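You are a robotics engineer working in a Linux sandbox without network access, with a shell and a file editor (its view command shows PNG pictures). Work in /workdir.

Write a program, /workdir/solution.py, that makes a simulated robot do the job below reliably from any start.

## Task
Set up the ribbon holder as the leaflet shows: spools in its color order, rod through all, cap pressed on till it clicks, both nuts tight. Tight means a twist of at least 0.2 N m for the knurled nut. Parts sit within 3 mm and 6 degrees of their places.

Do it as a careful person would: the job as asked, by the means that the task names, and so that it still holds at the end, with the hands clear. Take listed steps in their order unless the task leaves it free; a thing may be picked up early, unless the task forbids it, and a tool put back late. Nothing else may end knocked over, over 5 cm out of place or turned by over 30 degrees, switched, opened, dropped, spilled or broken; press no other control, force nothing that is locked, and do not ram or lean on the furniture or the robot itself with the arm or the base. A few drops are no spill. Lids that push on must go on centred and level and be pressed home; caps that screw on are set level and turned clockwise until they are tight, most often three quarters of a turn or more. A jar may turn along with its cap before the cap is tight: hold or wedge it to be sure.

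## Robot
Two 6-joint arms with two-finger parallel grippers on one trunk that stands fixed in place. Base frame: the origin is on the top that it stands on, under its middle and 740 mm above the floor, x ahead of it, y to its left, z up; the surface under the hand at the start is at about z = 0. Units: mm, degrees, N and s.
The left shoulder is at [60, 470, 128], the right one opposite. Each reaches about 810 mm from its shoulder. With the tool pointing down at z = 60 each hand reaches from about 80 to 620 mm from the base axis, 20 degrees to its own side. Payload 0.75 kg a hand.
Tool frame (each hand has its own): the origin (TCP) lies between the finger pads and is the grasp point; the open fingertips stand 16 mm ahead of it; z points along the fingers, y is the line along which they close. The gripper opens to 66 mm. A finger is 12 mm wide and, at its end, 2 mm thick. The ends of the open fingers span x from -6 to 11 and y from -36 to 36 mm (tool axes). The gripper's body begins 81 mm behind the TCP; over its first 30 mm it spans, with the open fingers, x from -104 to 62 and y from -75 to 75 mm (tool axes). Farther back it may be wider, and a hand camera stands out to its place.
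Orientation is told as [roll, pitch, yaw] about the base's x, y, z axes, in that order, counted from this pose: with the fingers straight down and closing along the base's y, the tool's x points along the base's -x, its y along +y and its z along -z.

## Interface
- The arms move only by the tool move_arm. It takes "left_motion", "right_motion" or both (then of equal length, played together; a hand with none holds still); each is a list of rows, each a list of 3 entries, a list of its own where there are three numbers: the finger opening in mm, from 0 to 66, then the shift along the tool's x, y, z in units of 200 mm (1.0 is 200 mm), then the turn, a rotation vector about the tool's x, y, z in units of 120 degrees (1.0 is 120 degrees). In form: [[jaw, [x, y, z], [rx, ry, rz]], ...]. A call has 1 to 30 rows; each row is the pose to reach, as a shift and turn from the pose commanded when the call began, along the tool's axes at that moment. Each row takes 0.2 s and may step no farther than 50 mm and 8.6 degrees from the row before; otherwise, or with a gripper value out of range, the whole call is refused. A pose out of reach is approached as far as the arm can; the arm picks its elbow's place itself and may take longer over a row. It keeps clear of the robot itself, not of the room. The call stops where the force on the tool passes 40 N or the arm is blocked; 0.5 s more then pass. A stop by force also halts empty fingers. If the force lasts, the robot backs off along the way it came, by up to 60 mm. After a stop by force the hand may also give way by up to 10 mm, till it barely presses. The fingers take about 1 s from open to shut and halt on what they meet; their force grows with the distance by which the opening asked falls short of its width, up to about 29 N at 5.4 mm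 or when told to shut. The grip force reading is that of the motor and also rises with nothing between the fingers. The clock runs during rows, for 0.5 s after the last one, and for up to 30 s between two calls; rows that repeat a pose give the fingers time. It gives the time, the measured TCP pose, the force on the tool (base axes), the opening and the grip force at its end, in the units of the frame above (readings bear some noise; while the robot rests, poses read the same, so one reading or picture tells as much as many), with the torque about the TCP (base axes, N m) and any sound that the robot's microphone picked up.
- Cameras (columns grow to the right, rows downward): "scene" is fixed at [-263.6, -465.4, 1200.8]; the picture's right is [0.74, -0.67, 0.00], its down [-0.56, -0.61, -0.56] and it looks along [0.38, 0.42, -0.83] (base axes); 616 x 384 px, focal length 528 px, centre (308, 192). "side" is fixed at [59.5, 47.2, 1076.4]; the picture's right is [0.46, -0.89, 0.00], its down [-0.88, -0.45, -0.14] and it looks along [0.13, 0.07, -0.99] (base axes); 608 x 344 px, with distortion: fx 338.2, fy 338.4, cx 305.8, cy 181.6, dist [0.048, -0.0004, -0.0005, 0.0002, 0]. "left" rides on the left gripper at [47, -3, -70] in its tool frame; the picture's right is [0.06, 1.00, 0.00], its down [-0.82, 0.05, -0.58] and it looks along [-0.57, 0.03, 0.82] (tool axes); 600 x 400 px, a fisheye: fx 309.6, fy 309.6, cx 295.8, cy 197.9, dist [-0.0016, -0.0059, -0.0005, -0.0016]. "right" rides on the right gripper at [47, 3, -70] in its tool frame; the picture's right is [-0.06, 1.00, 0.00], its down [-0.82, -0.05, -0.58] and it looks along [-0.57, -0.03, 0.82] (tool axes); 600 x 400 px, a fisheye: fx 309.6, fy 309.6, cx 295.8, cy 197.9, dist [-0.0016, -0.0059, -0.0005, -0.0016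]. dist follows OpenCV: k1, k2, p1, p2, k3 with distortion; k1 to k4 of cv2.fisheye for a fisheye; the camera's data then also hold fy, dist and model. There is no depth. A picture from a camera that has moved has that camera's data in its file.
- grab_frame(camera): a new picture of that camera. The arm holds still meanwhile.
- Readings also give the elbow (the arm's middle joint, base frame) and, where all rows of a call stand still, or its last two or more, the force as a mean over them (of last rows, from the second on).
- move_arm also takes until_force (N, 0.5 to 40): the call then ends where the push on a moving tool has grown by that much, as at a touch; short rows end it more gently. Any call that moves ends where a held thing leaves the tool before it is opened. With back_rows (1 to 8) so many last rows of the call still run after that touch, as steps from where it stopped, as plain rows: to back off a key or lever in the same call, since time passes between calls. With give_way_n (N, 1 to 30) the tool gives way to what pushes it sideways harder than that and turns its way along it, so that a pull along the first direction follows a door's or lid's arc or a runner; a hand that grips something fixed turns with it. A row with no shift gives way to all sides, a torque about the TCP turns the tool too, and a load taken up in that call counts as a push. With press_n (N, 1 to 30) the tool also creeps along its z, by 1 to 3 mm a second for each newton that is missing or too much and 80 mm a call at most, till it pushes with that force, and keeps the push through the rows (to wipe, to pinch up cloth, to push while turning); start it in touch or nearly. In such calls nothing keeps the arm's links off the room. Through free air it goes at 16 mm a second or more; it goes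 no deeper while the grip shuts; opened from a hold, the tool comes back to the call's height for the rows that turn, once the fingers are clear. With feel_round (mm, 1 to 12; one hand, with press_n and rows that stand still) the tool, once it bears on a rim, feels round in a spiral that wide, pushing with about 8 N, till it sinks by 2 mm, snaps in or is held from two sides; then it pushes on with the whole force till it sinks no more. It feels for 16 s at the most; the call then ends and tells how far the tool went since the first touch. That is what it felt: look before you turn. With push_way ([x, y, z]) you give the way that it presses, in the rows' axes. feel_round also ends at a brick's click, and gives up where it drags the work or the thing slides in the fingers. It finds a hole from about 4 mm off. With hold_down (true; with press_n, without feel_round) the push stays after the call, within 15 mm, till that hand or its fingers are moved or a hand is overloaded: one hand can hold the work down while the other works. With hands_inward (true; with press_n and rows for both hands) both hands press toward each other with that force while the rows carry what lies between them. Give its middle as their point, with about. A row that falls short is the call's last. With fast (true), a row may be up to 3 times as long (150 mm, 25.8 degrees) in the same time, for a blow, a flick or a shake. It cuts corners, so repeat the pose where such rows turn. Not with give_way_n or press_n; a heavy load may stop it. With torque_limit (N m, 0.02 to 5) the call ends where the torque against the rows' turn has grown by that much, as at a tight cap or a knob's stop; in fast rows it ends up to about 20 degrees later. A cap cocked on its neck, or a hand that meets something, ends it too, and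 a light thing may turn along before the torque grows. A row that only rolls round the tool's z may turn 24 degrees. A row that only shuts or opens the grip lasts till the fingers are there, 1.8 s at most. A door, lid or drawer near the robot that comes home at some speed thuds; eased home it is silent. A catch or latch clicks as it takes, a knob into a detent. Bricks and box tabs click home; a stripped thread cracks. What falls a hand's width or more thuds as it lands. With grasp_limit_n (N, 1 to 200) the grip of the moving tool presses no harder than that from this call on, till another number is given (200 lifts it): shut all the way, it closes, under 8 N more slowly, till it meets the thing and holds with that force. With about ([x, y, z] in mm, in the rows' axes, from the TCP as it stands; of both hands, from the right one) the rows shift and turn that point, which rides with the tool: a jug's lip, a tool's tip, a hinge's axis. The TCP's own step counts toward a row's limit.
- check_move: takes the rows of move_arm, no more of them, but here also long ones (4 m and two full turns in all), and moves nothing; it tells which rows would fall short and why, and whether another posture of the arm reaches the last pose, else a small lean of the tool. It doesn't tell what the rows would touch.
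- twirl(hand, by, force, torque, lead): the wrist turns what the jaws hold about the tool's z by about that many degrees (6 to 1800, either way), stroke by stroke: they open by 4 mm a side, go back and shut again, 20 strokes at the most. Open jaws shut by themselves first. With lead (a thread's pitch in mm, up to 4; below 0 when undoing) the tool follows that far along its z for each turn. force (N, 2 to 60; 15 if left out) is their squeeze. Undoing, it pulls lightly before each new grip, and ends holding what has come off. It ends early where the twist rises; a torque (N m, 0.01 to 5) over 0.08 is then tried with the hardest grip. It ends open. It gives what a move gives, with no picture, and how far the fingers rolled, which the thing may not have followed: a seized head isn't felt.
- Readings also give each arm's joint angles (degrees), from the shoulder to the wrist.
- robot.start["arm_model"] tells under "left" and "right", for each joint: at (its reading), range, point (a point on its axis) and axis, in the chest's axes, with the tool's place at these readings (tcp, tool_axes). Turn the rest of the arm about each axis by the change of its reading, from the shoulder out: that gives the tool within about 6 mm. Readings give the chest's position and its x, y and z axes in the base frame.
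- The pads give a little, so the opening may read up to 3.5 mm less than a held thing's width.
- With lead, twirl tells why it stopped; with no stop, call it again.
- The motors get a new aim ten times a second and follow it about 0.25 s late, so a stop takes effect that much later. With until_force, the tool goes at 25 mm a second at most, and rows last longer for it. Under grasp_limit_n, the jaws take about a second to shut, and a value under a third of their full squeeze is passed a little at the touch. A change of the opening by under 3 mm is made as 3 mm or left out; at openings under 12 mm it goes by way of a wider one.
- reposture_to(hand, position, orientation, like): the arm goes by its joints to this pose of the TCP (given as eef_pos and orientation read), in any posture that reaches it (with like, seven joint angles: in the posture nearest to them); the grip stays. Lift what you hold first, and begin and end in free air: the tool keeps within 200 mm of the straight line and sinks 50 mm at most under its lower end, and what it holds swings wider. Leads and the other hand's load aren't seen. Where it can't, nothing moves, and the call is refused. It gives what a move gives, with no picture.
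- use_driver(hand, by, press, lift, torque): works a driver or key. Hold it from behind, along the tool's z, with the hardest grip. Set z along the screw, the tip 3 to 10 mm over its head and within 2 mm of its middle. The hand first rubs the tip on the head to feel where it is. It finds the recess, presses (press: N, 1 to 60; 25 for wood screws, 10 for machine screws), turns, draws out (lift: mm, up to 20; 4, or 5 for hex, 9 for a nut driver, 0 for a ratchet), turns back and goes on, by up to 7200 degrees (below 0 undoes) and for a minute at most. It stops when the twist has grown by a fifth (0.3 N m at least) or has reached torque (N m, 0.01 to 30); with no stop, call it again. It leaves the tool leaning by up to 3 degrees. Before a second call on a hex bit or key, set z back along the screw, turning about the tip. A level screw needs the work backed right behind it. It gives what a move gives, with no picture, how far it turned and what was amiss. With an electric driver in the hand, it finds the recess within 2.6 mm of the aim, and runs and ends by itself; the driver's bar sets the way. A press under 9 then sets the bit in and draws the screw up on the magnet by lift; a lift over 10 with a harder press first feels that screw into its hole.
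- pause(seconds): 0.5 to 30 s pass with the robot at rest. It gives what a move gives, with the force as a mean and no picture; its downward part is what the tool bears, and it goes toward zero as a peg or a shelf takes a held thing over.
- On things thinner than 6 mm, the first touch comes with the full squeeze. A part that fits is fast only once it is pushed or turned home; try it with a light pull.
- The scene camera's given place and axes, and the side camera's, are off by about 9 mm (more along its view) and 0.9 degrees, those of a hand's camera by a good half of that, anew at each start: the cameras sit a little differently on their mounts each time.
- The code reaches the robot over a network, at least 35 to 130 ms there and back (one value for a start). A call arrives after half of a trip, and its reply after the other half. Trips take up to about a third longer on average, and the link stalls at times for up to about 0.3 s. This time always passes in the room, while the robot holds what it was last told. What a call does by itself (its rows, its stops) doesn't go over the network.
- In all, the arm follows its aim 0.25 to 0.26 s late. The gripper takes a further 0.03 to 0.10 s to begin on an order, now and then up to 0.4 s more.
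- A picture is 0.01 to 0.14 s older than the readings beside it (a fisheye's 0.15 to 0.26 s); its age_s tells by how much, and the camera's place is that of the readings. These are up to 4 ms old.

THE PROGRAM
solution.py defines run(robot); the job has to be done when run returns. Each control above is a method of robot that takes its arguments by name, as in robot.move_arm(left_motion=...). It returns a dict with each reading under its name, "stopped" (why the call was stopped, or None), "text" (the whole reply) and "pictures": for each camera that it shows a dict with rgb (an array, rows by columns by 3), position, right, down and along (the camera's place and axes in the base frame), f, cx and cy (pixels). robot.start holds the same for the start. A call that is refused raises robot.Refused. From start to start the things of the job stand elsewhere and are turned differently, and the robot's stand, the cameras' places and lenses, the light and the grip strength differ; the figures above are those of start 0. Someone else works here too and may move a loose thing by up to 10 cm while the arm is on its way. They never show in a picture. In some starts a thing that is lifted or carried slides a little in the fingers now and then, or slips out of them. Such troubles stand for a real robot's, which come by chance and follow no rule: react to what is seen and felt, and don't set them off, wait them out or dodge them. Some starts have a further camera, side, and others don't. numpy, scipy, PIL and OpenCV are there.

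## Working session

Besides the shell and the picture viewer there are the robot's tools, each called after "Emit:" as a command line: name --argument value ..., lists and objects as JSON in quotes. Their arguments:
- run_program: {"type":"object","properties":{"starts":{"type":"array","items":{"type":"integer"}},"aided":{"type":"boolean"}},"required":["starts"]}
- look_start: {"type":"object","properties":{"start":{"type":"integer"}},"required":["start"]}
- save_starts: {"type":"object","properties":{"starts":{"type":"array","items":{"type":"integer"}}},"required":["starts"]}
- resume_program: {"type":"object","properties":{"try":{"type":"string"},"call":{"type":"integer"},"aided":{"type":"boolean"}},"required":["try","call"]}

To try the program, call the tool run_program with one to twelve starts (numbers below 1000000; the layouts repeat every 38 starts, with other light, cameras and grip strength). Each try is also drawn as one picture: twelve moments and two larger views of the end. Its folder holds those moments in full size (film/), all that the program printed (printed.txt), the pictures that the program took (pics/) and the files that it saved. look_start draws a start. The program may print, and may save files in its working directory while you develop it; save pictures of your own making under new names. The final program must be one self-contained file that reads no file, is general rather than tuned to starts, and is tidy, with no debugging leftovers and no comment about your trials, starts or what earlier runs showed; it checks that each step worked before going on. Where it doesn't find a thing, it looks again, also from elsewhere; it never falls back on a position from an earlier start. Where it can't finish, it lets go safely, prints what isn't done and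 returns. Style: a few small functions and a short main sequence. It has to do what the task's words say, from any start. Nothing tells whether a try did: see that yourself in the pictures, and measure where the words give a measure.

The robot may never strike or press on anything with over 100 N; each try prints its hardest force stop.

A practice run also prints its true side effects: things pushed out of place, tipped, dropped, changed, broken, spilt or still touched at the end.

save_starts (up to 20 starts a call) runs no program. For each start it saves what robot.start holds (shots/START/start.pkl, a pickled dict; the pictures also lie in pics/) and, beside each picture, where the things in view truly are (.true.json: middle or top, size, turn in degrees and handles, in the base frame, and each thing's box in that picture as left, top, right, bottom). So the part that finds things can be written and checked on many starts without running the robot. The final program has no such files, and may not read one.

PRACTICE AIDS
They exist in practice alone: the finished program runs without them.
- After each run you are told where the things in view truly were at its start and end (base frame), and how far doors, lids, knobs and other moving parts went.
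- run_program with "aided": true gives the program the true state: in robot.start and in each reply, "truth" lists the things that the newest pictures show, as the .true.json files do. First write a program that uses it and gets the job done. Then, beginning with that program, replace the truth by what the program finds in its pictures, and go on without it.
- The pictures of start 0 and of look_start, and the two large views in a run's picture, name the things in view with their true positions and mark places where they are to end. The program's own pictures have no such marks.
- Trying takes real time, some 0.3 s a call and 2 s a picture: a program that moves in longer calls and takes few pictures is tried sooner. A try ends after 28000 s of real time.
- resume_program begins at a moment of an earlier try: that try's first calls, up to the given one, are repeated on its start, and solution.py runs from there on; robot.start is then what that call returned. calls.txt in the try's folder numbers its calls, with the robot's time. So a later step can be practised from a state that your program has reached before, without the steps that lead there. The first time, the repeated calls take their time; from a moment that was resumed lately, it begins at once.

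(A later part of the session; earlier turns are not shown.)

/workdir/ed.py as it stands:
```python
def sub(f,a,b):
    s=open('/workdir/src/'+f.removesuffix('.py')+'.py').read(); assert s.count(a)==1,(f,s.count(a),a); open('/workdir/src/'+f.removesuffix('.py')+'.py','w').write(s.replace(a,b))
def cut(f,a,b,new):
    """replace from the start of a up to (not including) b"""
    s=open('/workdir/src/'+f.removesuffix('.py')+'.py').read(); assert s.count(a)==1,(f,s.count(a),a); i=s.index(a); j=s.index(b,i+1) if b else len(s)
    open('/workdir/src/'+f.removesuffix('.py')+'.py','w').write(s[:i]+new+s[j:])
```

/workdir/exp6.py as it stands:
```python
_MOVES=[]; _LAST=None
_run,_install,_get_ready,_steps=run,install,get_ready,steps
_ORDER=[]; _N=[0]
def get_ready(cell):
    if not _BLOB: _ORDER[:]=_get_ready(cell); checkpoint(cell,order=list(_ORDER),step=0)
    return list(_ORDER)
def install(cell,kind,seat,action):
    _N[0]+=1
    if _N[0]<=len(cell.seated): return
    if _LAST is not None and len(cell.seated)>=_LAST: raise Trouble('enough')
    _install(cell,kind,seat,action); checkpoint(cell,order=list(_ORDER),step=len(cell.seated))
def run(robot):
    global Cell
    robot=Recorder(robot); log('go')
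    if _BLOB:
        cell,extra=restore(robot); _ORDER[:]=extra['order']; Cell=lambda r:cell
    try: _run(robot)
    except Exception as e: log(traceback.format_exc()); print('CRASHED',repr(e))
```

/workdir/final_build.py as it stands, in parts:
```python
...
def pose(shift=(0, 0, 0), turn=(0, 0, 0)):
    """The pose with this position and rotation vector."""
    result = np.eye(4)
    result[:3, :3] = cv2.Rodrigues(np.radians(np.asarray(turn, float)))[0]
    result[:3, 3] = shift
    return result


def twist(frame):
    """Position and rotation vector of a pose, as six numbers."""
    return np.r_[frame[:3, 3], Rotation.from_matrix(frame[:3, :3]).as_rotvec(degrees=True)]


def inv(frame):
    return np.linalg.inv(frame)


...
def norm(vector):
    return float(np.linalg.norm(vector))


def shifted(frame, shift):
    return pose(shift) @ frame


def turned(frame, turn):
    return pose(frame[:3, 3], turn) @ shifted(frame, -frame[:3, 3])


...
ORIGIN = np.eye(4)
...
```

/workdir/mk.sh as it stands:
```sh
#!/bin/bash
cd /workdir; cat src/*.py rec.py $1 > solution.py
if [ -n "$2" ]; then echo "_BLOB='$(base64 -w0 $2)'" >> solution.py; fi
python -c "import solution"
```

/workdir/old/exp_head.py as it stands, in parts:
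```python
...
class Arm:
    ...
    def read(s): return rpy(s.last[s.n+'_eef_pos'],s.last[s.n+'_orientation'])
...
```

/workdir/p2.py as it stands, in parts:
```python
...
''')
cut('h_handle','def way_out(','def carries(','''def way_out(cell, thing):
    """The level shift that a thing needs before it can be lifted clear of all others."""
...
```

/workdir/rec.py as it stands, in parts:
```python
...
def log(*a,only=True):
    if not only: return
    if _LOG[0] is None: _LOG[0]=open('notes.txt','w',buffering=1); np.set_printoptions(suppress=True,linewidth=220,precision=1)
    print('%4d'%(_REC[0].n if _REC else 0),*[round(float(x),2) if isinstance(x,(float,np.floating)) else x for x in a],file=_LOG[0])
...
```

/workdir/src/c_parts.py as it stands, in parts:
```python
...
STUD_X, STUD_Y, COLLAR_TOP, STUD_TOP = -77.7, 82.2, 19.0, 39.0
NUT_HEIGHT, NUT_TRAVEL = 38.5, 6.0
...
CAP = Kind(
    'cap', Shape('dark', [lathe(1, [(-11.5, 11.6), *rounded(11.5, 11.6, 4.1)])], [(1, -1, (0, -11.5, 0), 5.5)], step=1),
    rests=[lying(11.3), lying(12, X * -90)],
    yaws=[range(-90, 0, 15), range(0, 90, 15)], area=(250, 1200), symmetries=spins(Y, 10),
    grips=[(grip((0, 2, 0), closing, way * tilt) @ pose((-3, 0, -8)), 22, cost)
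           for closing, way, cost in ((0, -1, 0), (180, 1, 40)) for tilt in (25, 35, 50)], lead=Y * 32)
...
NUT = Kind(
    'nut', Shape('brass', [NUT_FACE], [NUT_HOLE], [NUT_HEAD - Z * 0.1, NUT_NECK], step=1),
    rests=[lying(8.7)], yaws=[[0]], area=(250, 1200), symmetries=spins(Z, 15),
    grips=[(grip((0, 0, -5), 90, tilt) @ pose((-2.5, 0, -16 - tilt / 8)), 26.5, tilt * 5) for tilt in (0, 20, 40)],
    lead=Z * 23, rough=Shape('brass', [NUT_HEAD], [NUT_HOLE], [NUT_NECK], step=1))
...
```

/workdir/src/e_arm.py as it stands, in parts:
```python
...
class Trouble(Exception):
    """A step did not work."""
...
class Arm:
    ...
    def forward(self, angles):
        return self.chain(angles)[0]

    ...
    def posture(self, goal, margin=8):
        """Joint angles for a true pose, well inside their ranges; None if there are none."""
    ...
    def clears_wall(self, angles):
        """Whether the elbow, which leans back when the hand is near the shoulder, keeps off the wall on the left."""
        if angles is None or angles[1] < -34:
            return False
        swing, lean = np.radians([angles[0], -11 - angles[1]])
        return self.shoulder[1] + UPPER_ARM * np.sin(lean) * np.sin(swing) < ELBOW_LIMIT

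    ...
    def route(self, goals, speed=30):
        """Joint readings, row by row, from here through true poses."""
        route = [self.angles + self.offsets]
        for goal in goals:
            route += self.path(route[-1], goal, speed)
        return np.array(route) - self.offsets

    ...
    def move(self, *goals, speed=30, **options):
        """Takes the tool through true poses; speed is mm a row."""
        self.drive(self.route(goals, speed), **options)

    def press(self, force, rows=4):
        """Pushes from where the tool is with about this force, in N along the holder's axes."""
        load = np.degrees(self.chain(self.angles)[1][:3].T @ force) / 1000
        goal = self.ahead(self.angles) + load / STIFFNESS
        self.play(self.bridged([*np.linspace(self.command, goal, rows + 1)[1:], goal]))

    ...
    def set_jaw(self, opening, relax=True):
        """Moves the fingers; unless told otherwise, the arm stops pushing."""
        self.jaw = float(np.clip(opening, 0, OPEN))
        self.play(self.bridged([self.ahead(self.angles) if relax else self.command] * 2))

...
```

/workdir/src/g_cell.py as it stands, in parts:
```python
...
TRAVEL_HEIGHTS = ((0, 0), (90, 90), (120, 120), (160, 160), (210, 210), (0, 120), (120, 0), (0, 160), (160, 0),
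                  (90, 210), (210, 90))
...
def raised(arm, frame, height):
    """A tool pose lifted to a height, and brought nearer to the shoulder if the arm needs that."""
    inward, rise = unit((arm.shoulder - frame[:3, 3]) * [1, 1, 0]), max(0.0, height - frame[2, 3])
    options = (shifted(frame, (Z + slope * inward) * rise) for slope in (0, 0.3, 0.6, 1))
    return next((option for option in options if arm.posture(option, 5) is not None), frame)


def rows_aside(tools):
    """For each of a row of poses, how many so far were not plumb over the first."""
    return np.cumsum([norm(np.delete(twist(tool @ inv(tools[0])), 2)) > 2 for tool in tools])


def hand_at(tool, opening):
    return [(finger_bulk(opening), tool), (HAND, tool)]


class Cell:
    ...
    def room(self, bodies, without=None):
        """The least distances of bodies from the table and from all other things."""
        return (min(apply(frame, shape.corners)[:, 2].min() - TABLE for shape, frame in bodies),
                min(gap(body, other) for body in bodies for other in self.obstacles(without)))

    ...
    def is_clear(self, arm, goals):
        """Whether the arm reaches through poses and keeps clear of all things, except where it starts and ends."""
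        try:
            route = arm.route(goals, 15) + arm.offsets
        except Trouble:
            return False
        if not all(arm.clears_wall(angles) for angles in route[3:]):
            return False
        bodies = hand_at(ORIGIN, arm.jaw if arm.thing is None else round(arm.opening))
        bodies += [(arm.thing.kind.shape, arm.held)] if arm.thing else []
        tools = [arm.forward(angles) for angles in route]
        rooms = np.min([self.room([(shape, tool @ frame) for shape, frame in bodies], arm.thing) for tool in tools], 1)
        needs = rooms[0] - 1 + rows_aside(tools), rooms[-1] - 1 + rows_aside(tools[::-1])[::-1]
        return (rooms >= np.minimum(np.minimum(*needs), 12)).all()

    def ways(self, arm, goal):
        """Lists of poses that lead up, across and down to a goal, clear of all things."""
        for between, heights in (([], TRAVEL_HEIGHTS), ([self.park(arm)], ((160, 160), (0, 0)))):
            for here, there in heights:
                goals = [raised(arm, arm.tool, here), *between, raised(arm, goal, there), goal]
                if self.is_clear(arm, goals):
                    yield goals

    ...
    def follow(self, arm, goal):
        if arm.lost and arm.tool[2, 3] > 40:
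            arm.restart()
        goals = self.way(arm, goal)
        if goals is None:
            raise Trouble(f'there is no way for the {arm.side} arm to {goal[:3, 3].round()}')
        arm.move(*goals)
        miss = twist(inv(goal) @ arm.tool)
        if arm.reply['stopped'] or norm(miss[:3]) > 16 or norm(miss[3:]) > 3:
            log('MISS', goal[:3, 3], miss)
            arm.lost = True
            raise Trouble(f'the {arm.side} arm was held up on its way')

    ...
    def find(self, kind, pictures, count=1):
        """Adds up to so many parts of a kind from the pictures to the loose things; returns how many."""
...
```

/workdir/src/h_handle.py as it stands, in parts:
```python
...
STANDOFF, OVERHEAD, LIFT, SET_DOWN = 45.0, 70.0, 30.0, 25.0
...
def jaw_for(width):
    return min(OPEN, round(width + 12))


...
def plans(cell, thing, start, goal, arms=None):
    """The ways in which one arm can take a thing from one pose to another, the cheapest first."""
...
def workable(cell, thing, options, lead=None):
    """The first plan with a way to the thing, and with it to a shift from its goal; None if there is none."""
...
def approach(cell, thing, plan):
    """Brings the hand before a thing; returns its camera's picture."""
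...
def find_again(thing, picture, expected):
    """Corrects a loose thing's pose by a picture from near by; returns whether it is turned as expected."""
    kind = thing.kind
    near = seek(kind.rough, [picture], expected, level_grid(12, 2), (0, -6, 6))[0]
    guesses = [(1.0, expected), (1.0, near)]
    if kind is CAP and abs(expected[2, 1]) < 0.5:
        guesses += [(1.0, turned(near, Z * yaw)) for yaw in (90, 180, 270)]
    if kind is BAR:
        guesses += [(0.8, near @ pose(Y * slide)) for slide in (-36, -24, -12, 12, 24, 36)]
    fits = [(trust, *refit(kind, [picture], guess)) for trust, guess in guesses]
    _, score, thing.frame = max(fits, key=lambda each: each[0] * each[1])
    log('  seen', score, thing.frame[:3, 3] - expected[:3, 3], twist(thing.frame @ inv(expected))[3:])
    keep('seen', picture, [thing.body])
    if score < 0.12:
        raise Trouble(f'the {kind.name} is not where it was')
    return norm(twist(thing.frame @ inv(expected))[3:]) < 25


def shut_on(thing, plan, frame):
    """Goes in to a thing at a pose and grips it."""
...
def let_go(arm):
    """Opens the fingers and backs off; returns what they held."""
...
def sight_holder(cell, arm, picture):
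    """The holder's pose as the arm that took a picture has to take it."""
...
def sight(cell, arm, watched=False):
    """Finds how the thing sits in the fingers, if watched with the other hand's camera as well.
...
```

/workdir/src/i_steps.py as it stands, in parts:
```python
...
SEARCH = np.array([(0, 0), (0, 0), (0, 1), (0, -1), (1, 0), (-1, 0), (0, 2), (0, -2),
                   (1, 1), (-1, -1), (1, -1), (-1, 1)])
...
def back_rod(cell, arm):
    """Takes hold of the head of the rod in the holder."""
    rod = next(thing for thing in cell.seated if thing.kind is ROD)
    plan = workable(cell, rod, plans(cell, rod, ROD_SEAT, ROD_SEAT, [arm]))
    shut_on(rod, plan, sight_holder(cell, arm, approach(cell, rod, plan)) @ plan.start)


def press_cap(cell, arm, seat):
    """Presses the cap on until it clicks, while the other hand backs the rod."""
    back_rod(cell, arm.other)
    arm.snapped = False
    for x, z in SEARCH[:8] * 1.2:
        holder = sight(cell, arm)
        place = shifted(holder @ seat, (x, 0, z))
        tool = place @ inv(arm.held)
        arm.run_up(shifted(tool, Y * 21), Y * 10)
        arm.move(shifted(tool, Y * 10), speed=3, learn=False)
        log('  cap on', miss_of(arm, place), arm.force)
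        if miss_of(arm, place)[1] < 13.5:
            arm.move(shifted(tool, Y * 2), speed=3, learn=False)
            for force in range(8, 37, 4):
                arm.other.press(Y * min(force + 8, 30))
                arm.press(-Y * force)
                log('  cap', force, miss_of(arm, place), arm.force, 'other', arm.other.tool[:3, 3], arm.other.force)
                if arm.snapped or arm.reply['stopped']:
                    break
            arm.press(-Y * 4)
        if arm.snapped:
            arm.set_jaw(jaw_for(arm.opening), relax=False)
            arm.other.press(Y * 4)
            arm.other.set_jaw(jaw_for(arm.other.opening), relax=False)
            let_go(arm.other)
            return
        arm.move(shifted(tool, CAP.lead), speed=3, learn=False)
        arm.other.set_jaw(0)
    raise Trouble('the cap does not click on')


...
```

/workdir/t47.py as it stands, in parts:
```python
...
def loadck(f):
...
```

View /workdir/v/a.png

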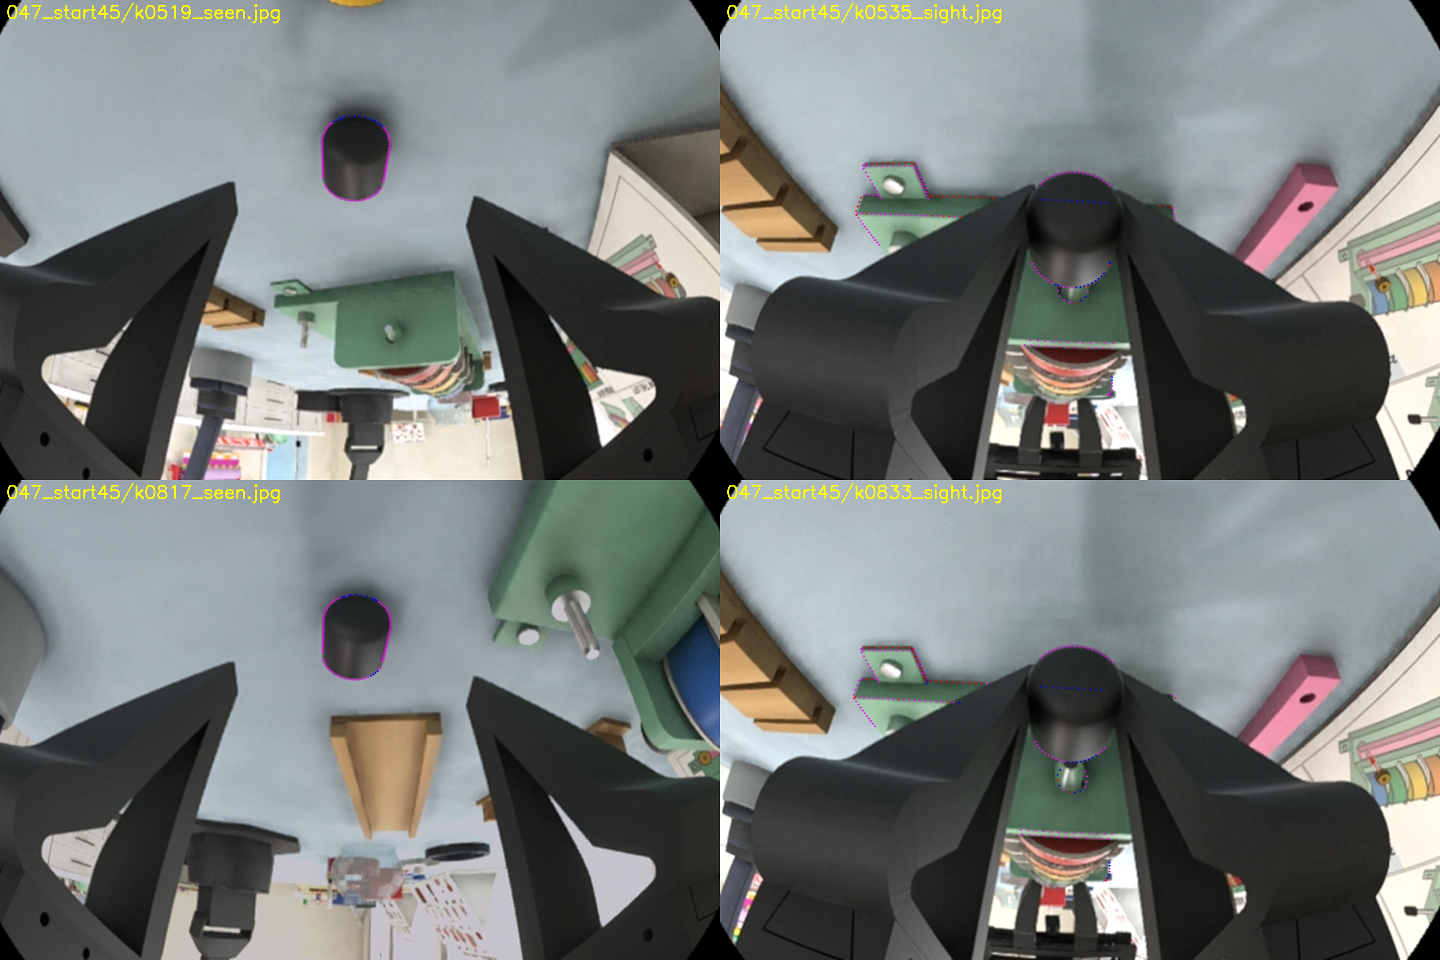

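```bash
cd /workdir && python - <<'E'
import re,glob
for f in sorted(glob.glob('runs/04[147]_start*/notes.txt')):
    t=open(f).read()
    c=re.search(r'check rod \S+ \S+ \[([^\]]*)\]',t); a=re.search(r'approach rod right cost (\d+) \[([^\]]*)\]\n(?:.*\n){1,4}?.*closed (\S+) \[([^\]]*)\]',t[t.find('approach cap'):]); o=re.findall(r'cap 12 \[([^\]]*)\].*other \[([^\]]*)\]',t)
    fd=re.findall(r'feed 119.2 \[([^\]]*)\]',t)
    if c and a and o: print(f[5:17],'feed',fd[-1].split()[1],'check',c.group(1).split()[1],'goal',a.group(2).split()[1:],'other',o[0][1].split()[1:],'cap',o[0][0].split()[1])
E
```

```text
041_start25/ feed -0.6 check 0.2 goal ['-112.8', '46.6', '-113.4', '113.4', '25.1'] other ['-109.9', '48.8'] cap 3.4
041_start26/ feed -1. check 0.2 goal ['-112.8', '46.6', '-113.4', '113.4', '25.1'] other ['-113.1', '46.9'] cap 2.5
041_start31/ feed -1. check 0.3 goal ['-112.8', '46.6', '-113.4', '113.4', '25.1'] other ['-112.6', '49.'] cap 3.7
041_start32/ feed -0.7 check 0.4 goal ['-112.8', '46.6', '-113.4', '113.4', '25.1'] other ['-111.4', '48.'] cap 3.7
041_start33/ feed -0.9 check -0. goal ['-112.8', '46.6', '-113.4', '113.4', '25.1'] other ['-112.7', '48.2'] cap 3.1
041_start34/ feed -0.9 check 0.2 goal ['-112.8', '46.6', '-113.4', '113.4', '25.1'] other ['-112.1', '48.6'] cap 3.8
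041_start35/ feed -0.5 check 0.1 goal ['-112.8', '46.6', '-113.4', '113.4', '25.1'] other ['-111.4', '48.1'] cap 2.7
041_start36/ feed -0.2 check -0.5 goal ['-112.8', '46.6', '-113.4', '113.4', '25.1'] other ['-111.6', '48.1'] cap 3.7
041_start37/ feed -1.1 check -0.9 goal ['-112.8', '46.6', '-113.4', '113.4', '25.1'] other ['-109.9', '49.1'] cap 3.4
044_start40/ feed -0.9 check -1.3 goal ['-112.8', '46.6', '-113.4', '113.4', '25.1'] other ['-110.6', '49.9'] cap 3.1
044_start41/ feed -0.4 check 0.3 goal ['-112.8', '46.6', '-113.4', '113.4', '25.1'] other ['-111.2', '47.'] cap 3.1
044_start42/ feed -0.6 check -0.2 goal ['-112.8', '46.6', '-113.4', '113.4', '25.1'] other ['-111.6', '49.'] cap 3.8
044_start44/ feed -0.6 check 0.7 goal ['-112.8', '46.6', '-113.4', '113.4', '25.1'] other ['-111.6', '48.8'] cap 3.6
044_start50/ feed -0.3 check 0.3 goal ['-112.8', '46.6', '-113.4', '113.4', '25.1'] other ['-112.9', '48.8'] cap 3.8
044_start51/ feed -0.2 check 0.6 goal ['-112.8', '46.6', '-113.4', '113.4', '25.1'] other ['-112.4', '48.'] cap 3.
044_start52/ feed -1. check -0.4 goal ['-112.8', '46.6', '-113.4', '113.4', '25.1'] other ['-112.', '49.3'] cap 3.7
044_start53/ feed -0.5 check 0.5 goal ['-112.8', '46.6', '-113.4', '113.4', '25.1'] other ['-112.2', '48.3'] cap 3.5
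044_start57/ feed -1.1 check 0.3 goal ['-112.8', '46.6', '-113.4', '113.4', '25.1'] other ['-112.5', '49.5'] cap 3.9
044_start62/ feed -0.8 check 0.6 goal ['-112.8', '46.6', '-113.4', '113.4', '25.1'] other ['-112.6', '47.5'] cap 4.1
047_start38/ feed -0.3 check 0.1 goal ['-112.8', '46.6', '-113.4', '113.4', '25.1'] other ['-112.7', '48.8'] cap 3.8
047_start39/ feed -1. check 0.3 goal ['-112.8', '46.6', '-113.4', '113.4', '25.1'] other ['-112.', '48.6'] cap 2.5
047_start43/ feed -1.5 check -0.3 goal ['-112.8', '46.6', '-113.4', '113.4', '25.1'] other ['-111.1', '48.6'] cap 3.3
047_start45/ feed -1.9 check -2.9 goal ['-112.8', '46.6', '-113.4', '113.4', '25.1'] other ['-111.2', '49.4'] cap 1.8
047_start46/ feed -1.4 check 0.2 goal ['-112.8', '46.6', '-113.4', '113.4', '25.1'] other ['-111.8', '47.8'] cap 3.2
047_start54/ feed -0.4 check 0.3 goal ['-112.8', '46.6', '-113.4', '113.4', '25.1'] other ['-112.2', '48.7'] cap 3.7
047_start58/ feed -0.6 check 0.5 goal ['-112.8', '46.6', '-113.4', '113.4', '25.1'] other ['-113.4', '47.5'] cap 3.
047_start60/ feed -1. check 0.1 goal ['-112.8', '46.6', '-113.4', '113.4', '25.1'] other ['-111.9', '49.2'] cap 2.9
047_start64/ feed -0. check 0.4 goal ['-112.8', '46.6', '-113.4', '113.4', '25.1'] other ['-112.9', '49.3'] cap 3.2
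047_start79/ feed -1.7 check -1.2 goal ['-112.8', '46.6', '-113.4', '113.4', '25.1'] other ['-110.5', '49.3'] cap 3.3
```

```bash
cd /workdir && cat > t82.py <<'E'
from t47 import *
cell=loadck('runs/047_start46/ck0543.pkl'); cell.make_room=lambda a:None
thing=[t for t in cell.loose if t.kind is NUT and t.frame[0,3]>100][0]
print(twist(thing.frame),twist(cell.leaflet))
seat=pose((STUD_X,-STUD_Y,NUT_HEIGHT))
op=plans(cell,thing,thing.frame,seat); plan=workable(cell,thing,op,NUT.lead); print(plan.cost,twist(plan.start@plan.hold))
for yaw in (0,-10.4):
    arm = copy(plan.arm)
    st=turned(shifted(plan.start,(-1.1,0.2,0.7)),Z*yaw)
    lifted = arm.posture(shifted(st @ plan.hold, Z * LIFT), 0)
    goal = shifted(plan.goal, NUT.lead) @ plan.hold
    arm.angles = lifted - arm.offsets
    arm.thing, arm.held, arm.opening = thing, inv(plan.hold), plan.width
    print(yaw,lifted,arm.posture(goal),len(list(cell.ways(arm,goal))))
    for here,there in TRAVEL_HEIGHTS[:5]:
        goals=[raised(arm, arm.tool, here), raised(arm, goal, there), goal]
        try: route = arm.route(goals, 15) + arm.offsets
        except Trouble as e: print(here,there,e); continue
        bodies = hand_at(ORIGIN, round(arm.opening))+[(arm.thing.kind.shape, arm.held)]
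        tools = [arm.forward(angles) for angles in route]
        rooms = np.min([cell.room([(shape, tool @ frame) for shape, frame in bodies], arm.thing) for tool in tools], 1)
        print(here,there,all(arm.clears_wall(a) for a in route[3:]),rooms.round().astype(int).tolist())
E
python t82.py
```

```text
[165.46 202.82   6.55  -0.03  -0.01   4.17] [150.89 -65.99   1.39  -0.07  -0.57   2.63]
8.862411651686763 [ 165.93  205.28   17.55  114.7  -138.72    0.05]
0 [19.42 28.39 83.9  -0.04 67.44 98.53] [ 65.61  30.4   75.8   -0.28  73.74 -24.39] 6
0 0 True [15, 15, 8, -5, -2, 3, 14, 15, 15, 10, 11, 15, 14, 7, 2, -1, -4, -9, -13, -13, -12, -13, -13, -9, -4, -1, 4, 5, 13, 13, 14, 14]
90 90 True [15, 15, 15, 15, 7, 9, 11, 15, 15, 15, 15, 15, 15, 15, 15, 15, 15, 15, 12, 9, 7, 4, 4, 4, 6, 6, 8, 12, 15, 15, 15, 15, 15, 15, 14]
120 120 True [15, 15, 15, 15, 15, 15, 15, 15, 15, 15, 15, 15, 15, 15, 15, 15, 15, 15, 15, 15, 15, 15, 15, 15, 15, 15, 15, 15, 15, 15, 15, 15, 15, 15, 15, 15, 15, 15, 14]
160 160 True [15, 15, 15, 15, 15, 15, 15, 15, 15, 15, 15, 15, 15, 15, 15, 15, 15, 15, 15, 15, 15, 15, 15, 15, 15, 15, 15, 15, 15, 15, 15, 15, 15, 15, 15, 15, 15, 15, 15, 15, 15, 15, 15, 14]
210 210 True [15, 15, 15, 15, 15, 15, 15, 15, 15, 15, 15, 15, 15, 15, 15, 15, 15, 15, 15, 15, 15, 15, 15, 15, 15, 15, 15, 15, 15, 15, 15, 15, 15, 15, 15, 15, 15, 15, 15, 15, 15, 15, 15, 15, 15, 15, 15, 15, 15, 15, 14]
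-10.4 [19.42 28.48 83.75 -0.04 67.51 88.13] [ 65.61  30.4   75.8   -0.28  73.74 -24.39] 0
0 0 True [13, 13, -3, -4, -1, 11, 15, 15, 4, 7, 15, 15, 8, 5, 0, -4, -9, -13, -12, -13, -12, -13, -6, -2, 4, 5, 12, 13, 14, 14]
90 90 True [13, 10, 10, 10, 8, 8, 15, 15, 15, 15, 11, 15, 15, 15, 15, 15, 15, 12, 8, 7, 4, 4, 5, 6, 8, 10, 14, 15, 15, 15, 15, 15, 14]
120 120 True [13, 10, 10, 10, 10, 13, 15, 15, 15, 15, 15, 15, 15, 15, 15, 15, 15, 15, 15, 15, 15, 15, 15, 15, 15, 15, 15, 15, 15, 15, 15, 15, 15, 15, 15, 15, 14]
160 160 True [13, 10, 10, 10, 10, 13, 15, 15, 15, 15, 15, 15, 15, 15, 15, 15, 15, 15, 15, 15, 15, 15, 15, 15, 15, 15, 15, 15, 15, 15, 15, 15, 15, 15, 15, 15, 15, 15, 15, 15, 15, 14]
210 210 True [13, 10, 10, 10, 10, 15, 15, 15, 15, 15, 15, 15, 15, 15, 15, 15, 15, 15, 15, 15, 15, 15, 15, 15, 15, 15, 15, 15, 15, 15, 15, 15, 15, 15, 15, 15, 15, 15, 15, 15, 15, 15, 15, 15, 15, 15, 15, 15, 14]
```

```bash
cd /workdir && cat > p3.py <<'E'
from ed import *
cut('g_cell','def rows_aside(','def hand_at(','''def room_needed(tools, room):
    """The room that a hand needs along a row of poses, if it has so much at the first; least while it goes plumb."""
    rows_aside = np.cumsum([norm(np.delete(twist(tool @ inv(tools[0])), 2)) > 2 for tool in tools])
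    return np.minimum(room - 1 + rows_aside, np.where(rows_aside, 12, 6))


''')
cut('g_cell','        needs = rooms[0] - 1','    def ways(','''        return (rooms >= np.minimum(room_needed(tools, rooms[0]), room_needed(tools[::-1], rooms[-1])[::-1])).all()

''')
sub('g_cell',"norm(miss[:3]) > 16 or","norm(miss[:3]) > 25 or")
sub('h_handle','''    log('  seen', score''','''    if kind is NUT:
        thing.frame[:3, :3] = expected[:3, :3]
    log('  seen', score''')
sub('i_steps','''    shut_on(rod, plan, sight_holder(cell, arm, approach(cell, rod, plan)) @ plan.start)
''','''    holder = sight_holder(cell, arm, approach(cell, rod, plan))
    shut_on(rod, plan, shifted(holder @ plan.start, -Y * 2))
''')
sub('i_steps','''    back_rod(cell, arm.other)
    arm.snapped = False
    for x, z in SEARCH[:8] * 1.2:
        holder = sight(cell, arm)
        place = shifted(holder @ seat, (x, 0, z))
''','''    arm.snapped = False
    for x, z in SEARCH[:8] * 1.2:
        back_rod(cell, arm.other)
        place = shifted(sight(cell, arm) @ seat, (x, 0, z))
''')
cut('i_steps','        if arm.snapped:\n            arm.set_jaw(jaw_for','    raise Trouble(\'the cap does not','''        if arm.snapped:
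            arm.set_jaw(jaw_for(arm.opening), relax=False)
        else:
            arm.move(shifted(tool, CAP.lead), speed=3, learn=False)
        arm.other.press(Y * 4)
        arm.other.set_jaw(jaw_for(arm.other.opening), relax=False)
        let_go(arm.other)
        if arm.snapped:
            return
''')
E
python p3.py; sed -n '/^def back_rod/,/^def stand_nut/p' src/i_steps.py; python t82.py | grep -E "^(0|-10.4) \["
```

```text
def back_rod(cell, arm):
    """Takes hold of the head of the rod in the holder."""
    rod = next(thing for thing in cell.seated if thing.kind is ROD)
    plan = workable(cell, rod, plans(cell, rod, ROD_SEAT, ROD_SEAT, [arm]))
    holder = sight_holder(cell, arm, approach(cell, rod, plan))
    shut_on(rod, plan, shifted(holder @ plan.start, -Y * 2))


def press_cap(cell, arm, seat):
    """Presses the cap on until it clicks, while the other hand backs the rod."""
    arm.snapped = False
    for x, z in SEARCH[:8] * 1.2:
        back_rod(cell, arm.other)
        place = shifted(sight(cell, arm) @ seat, (x, 0, z))
        tool = place @ inv(arm.held)
        arm.run_up(shifted(tool, Y * 21), Y * 10)
        arm.move(shifted(tool, Y * 10), speed=3, learn=False)
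        log('  cap on', miss_of(arm, place), arm.force)
        if miss_of(arm, place)[1] < 13.5:
            arm.move(shifted(tool, Y * 2), speed=3, learn=False)
            for force in range(8, 37, 4):
                arm.other.press(Y * min(force + 8, 30))
                arm.press(-Y * force)
                log('  cap', force, miss_of(arm, place), arm.force, 'other', arm.other.tool[:3, 3], arm.other.force)
                if arm.snapped or arm.reply['stopped']:
                    break
            arm.press(-Y * 4)
        if arm.snapped:
            arm.set_jaw(jaw_for(arm.opening), relax=False)
        else:
            arm.move(shifted(tool, CAP.lead), speed=3, learn=False)
        arm.other.press(Y * 4)
        arm.other.set_jaw(jaw_for(arm.other.opening), relax=False)
        let_go(arm.other)
        if arm.snapped:
            return
    raise Trouble('the cap does not click on')


def stand_nut(cell, arm, seat):
0 [19.42 28.39 83.9  -0.04 67.44 98.53] [ 65.61  30.4   75.8   -0.28  73.74 -24.39] 6
-10.4 [19.42 28.48 83.75 -0.04 67.51 88.13] [ 65.61  30.4   75.8   -0.28  73.74 -24.39] 5
```

```bash
cd /workdir && ./mk.sh exp6.py
```

```text
(no output)
```

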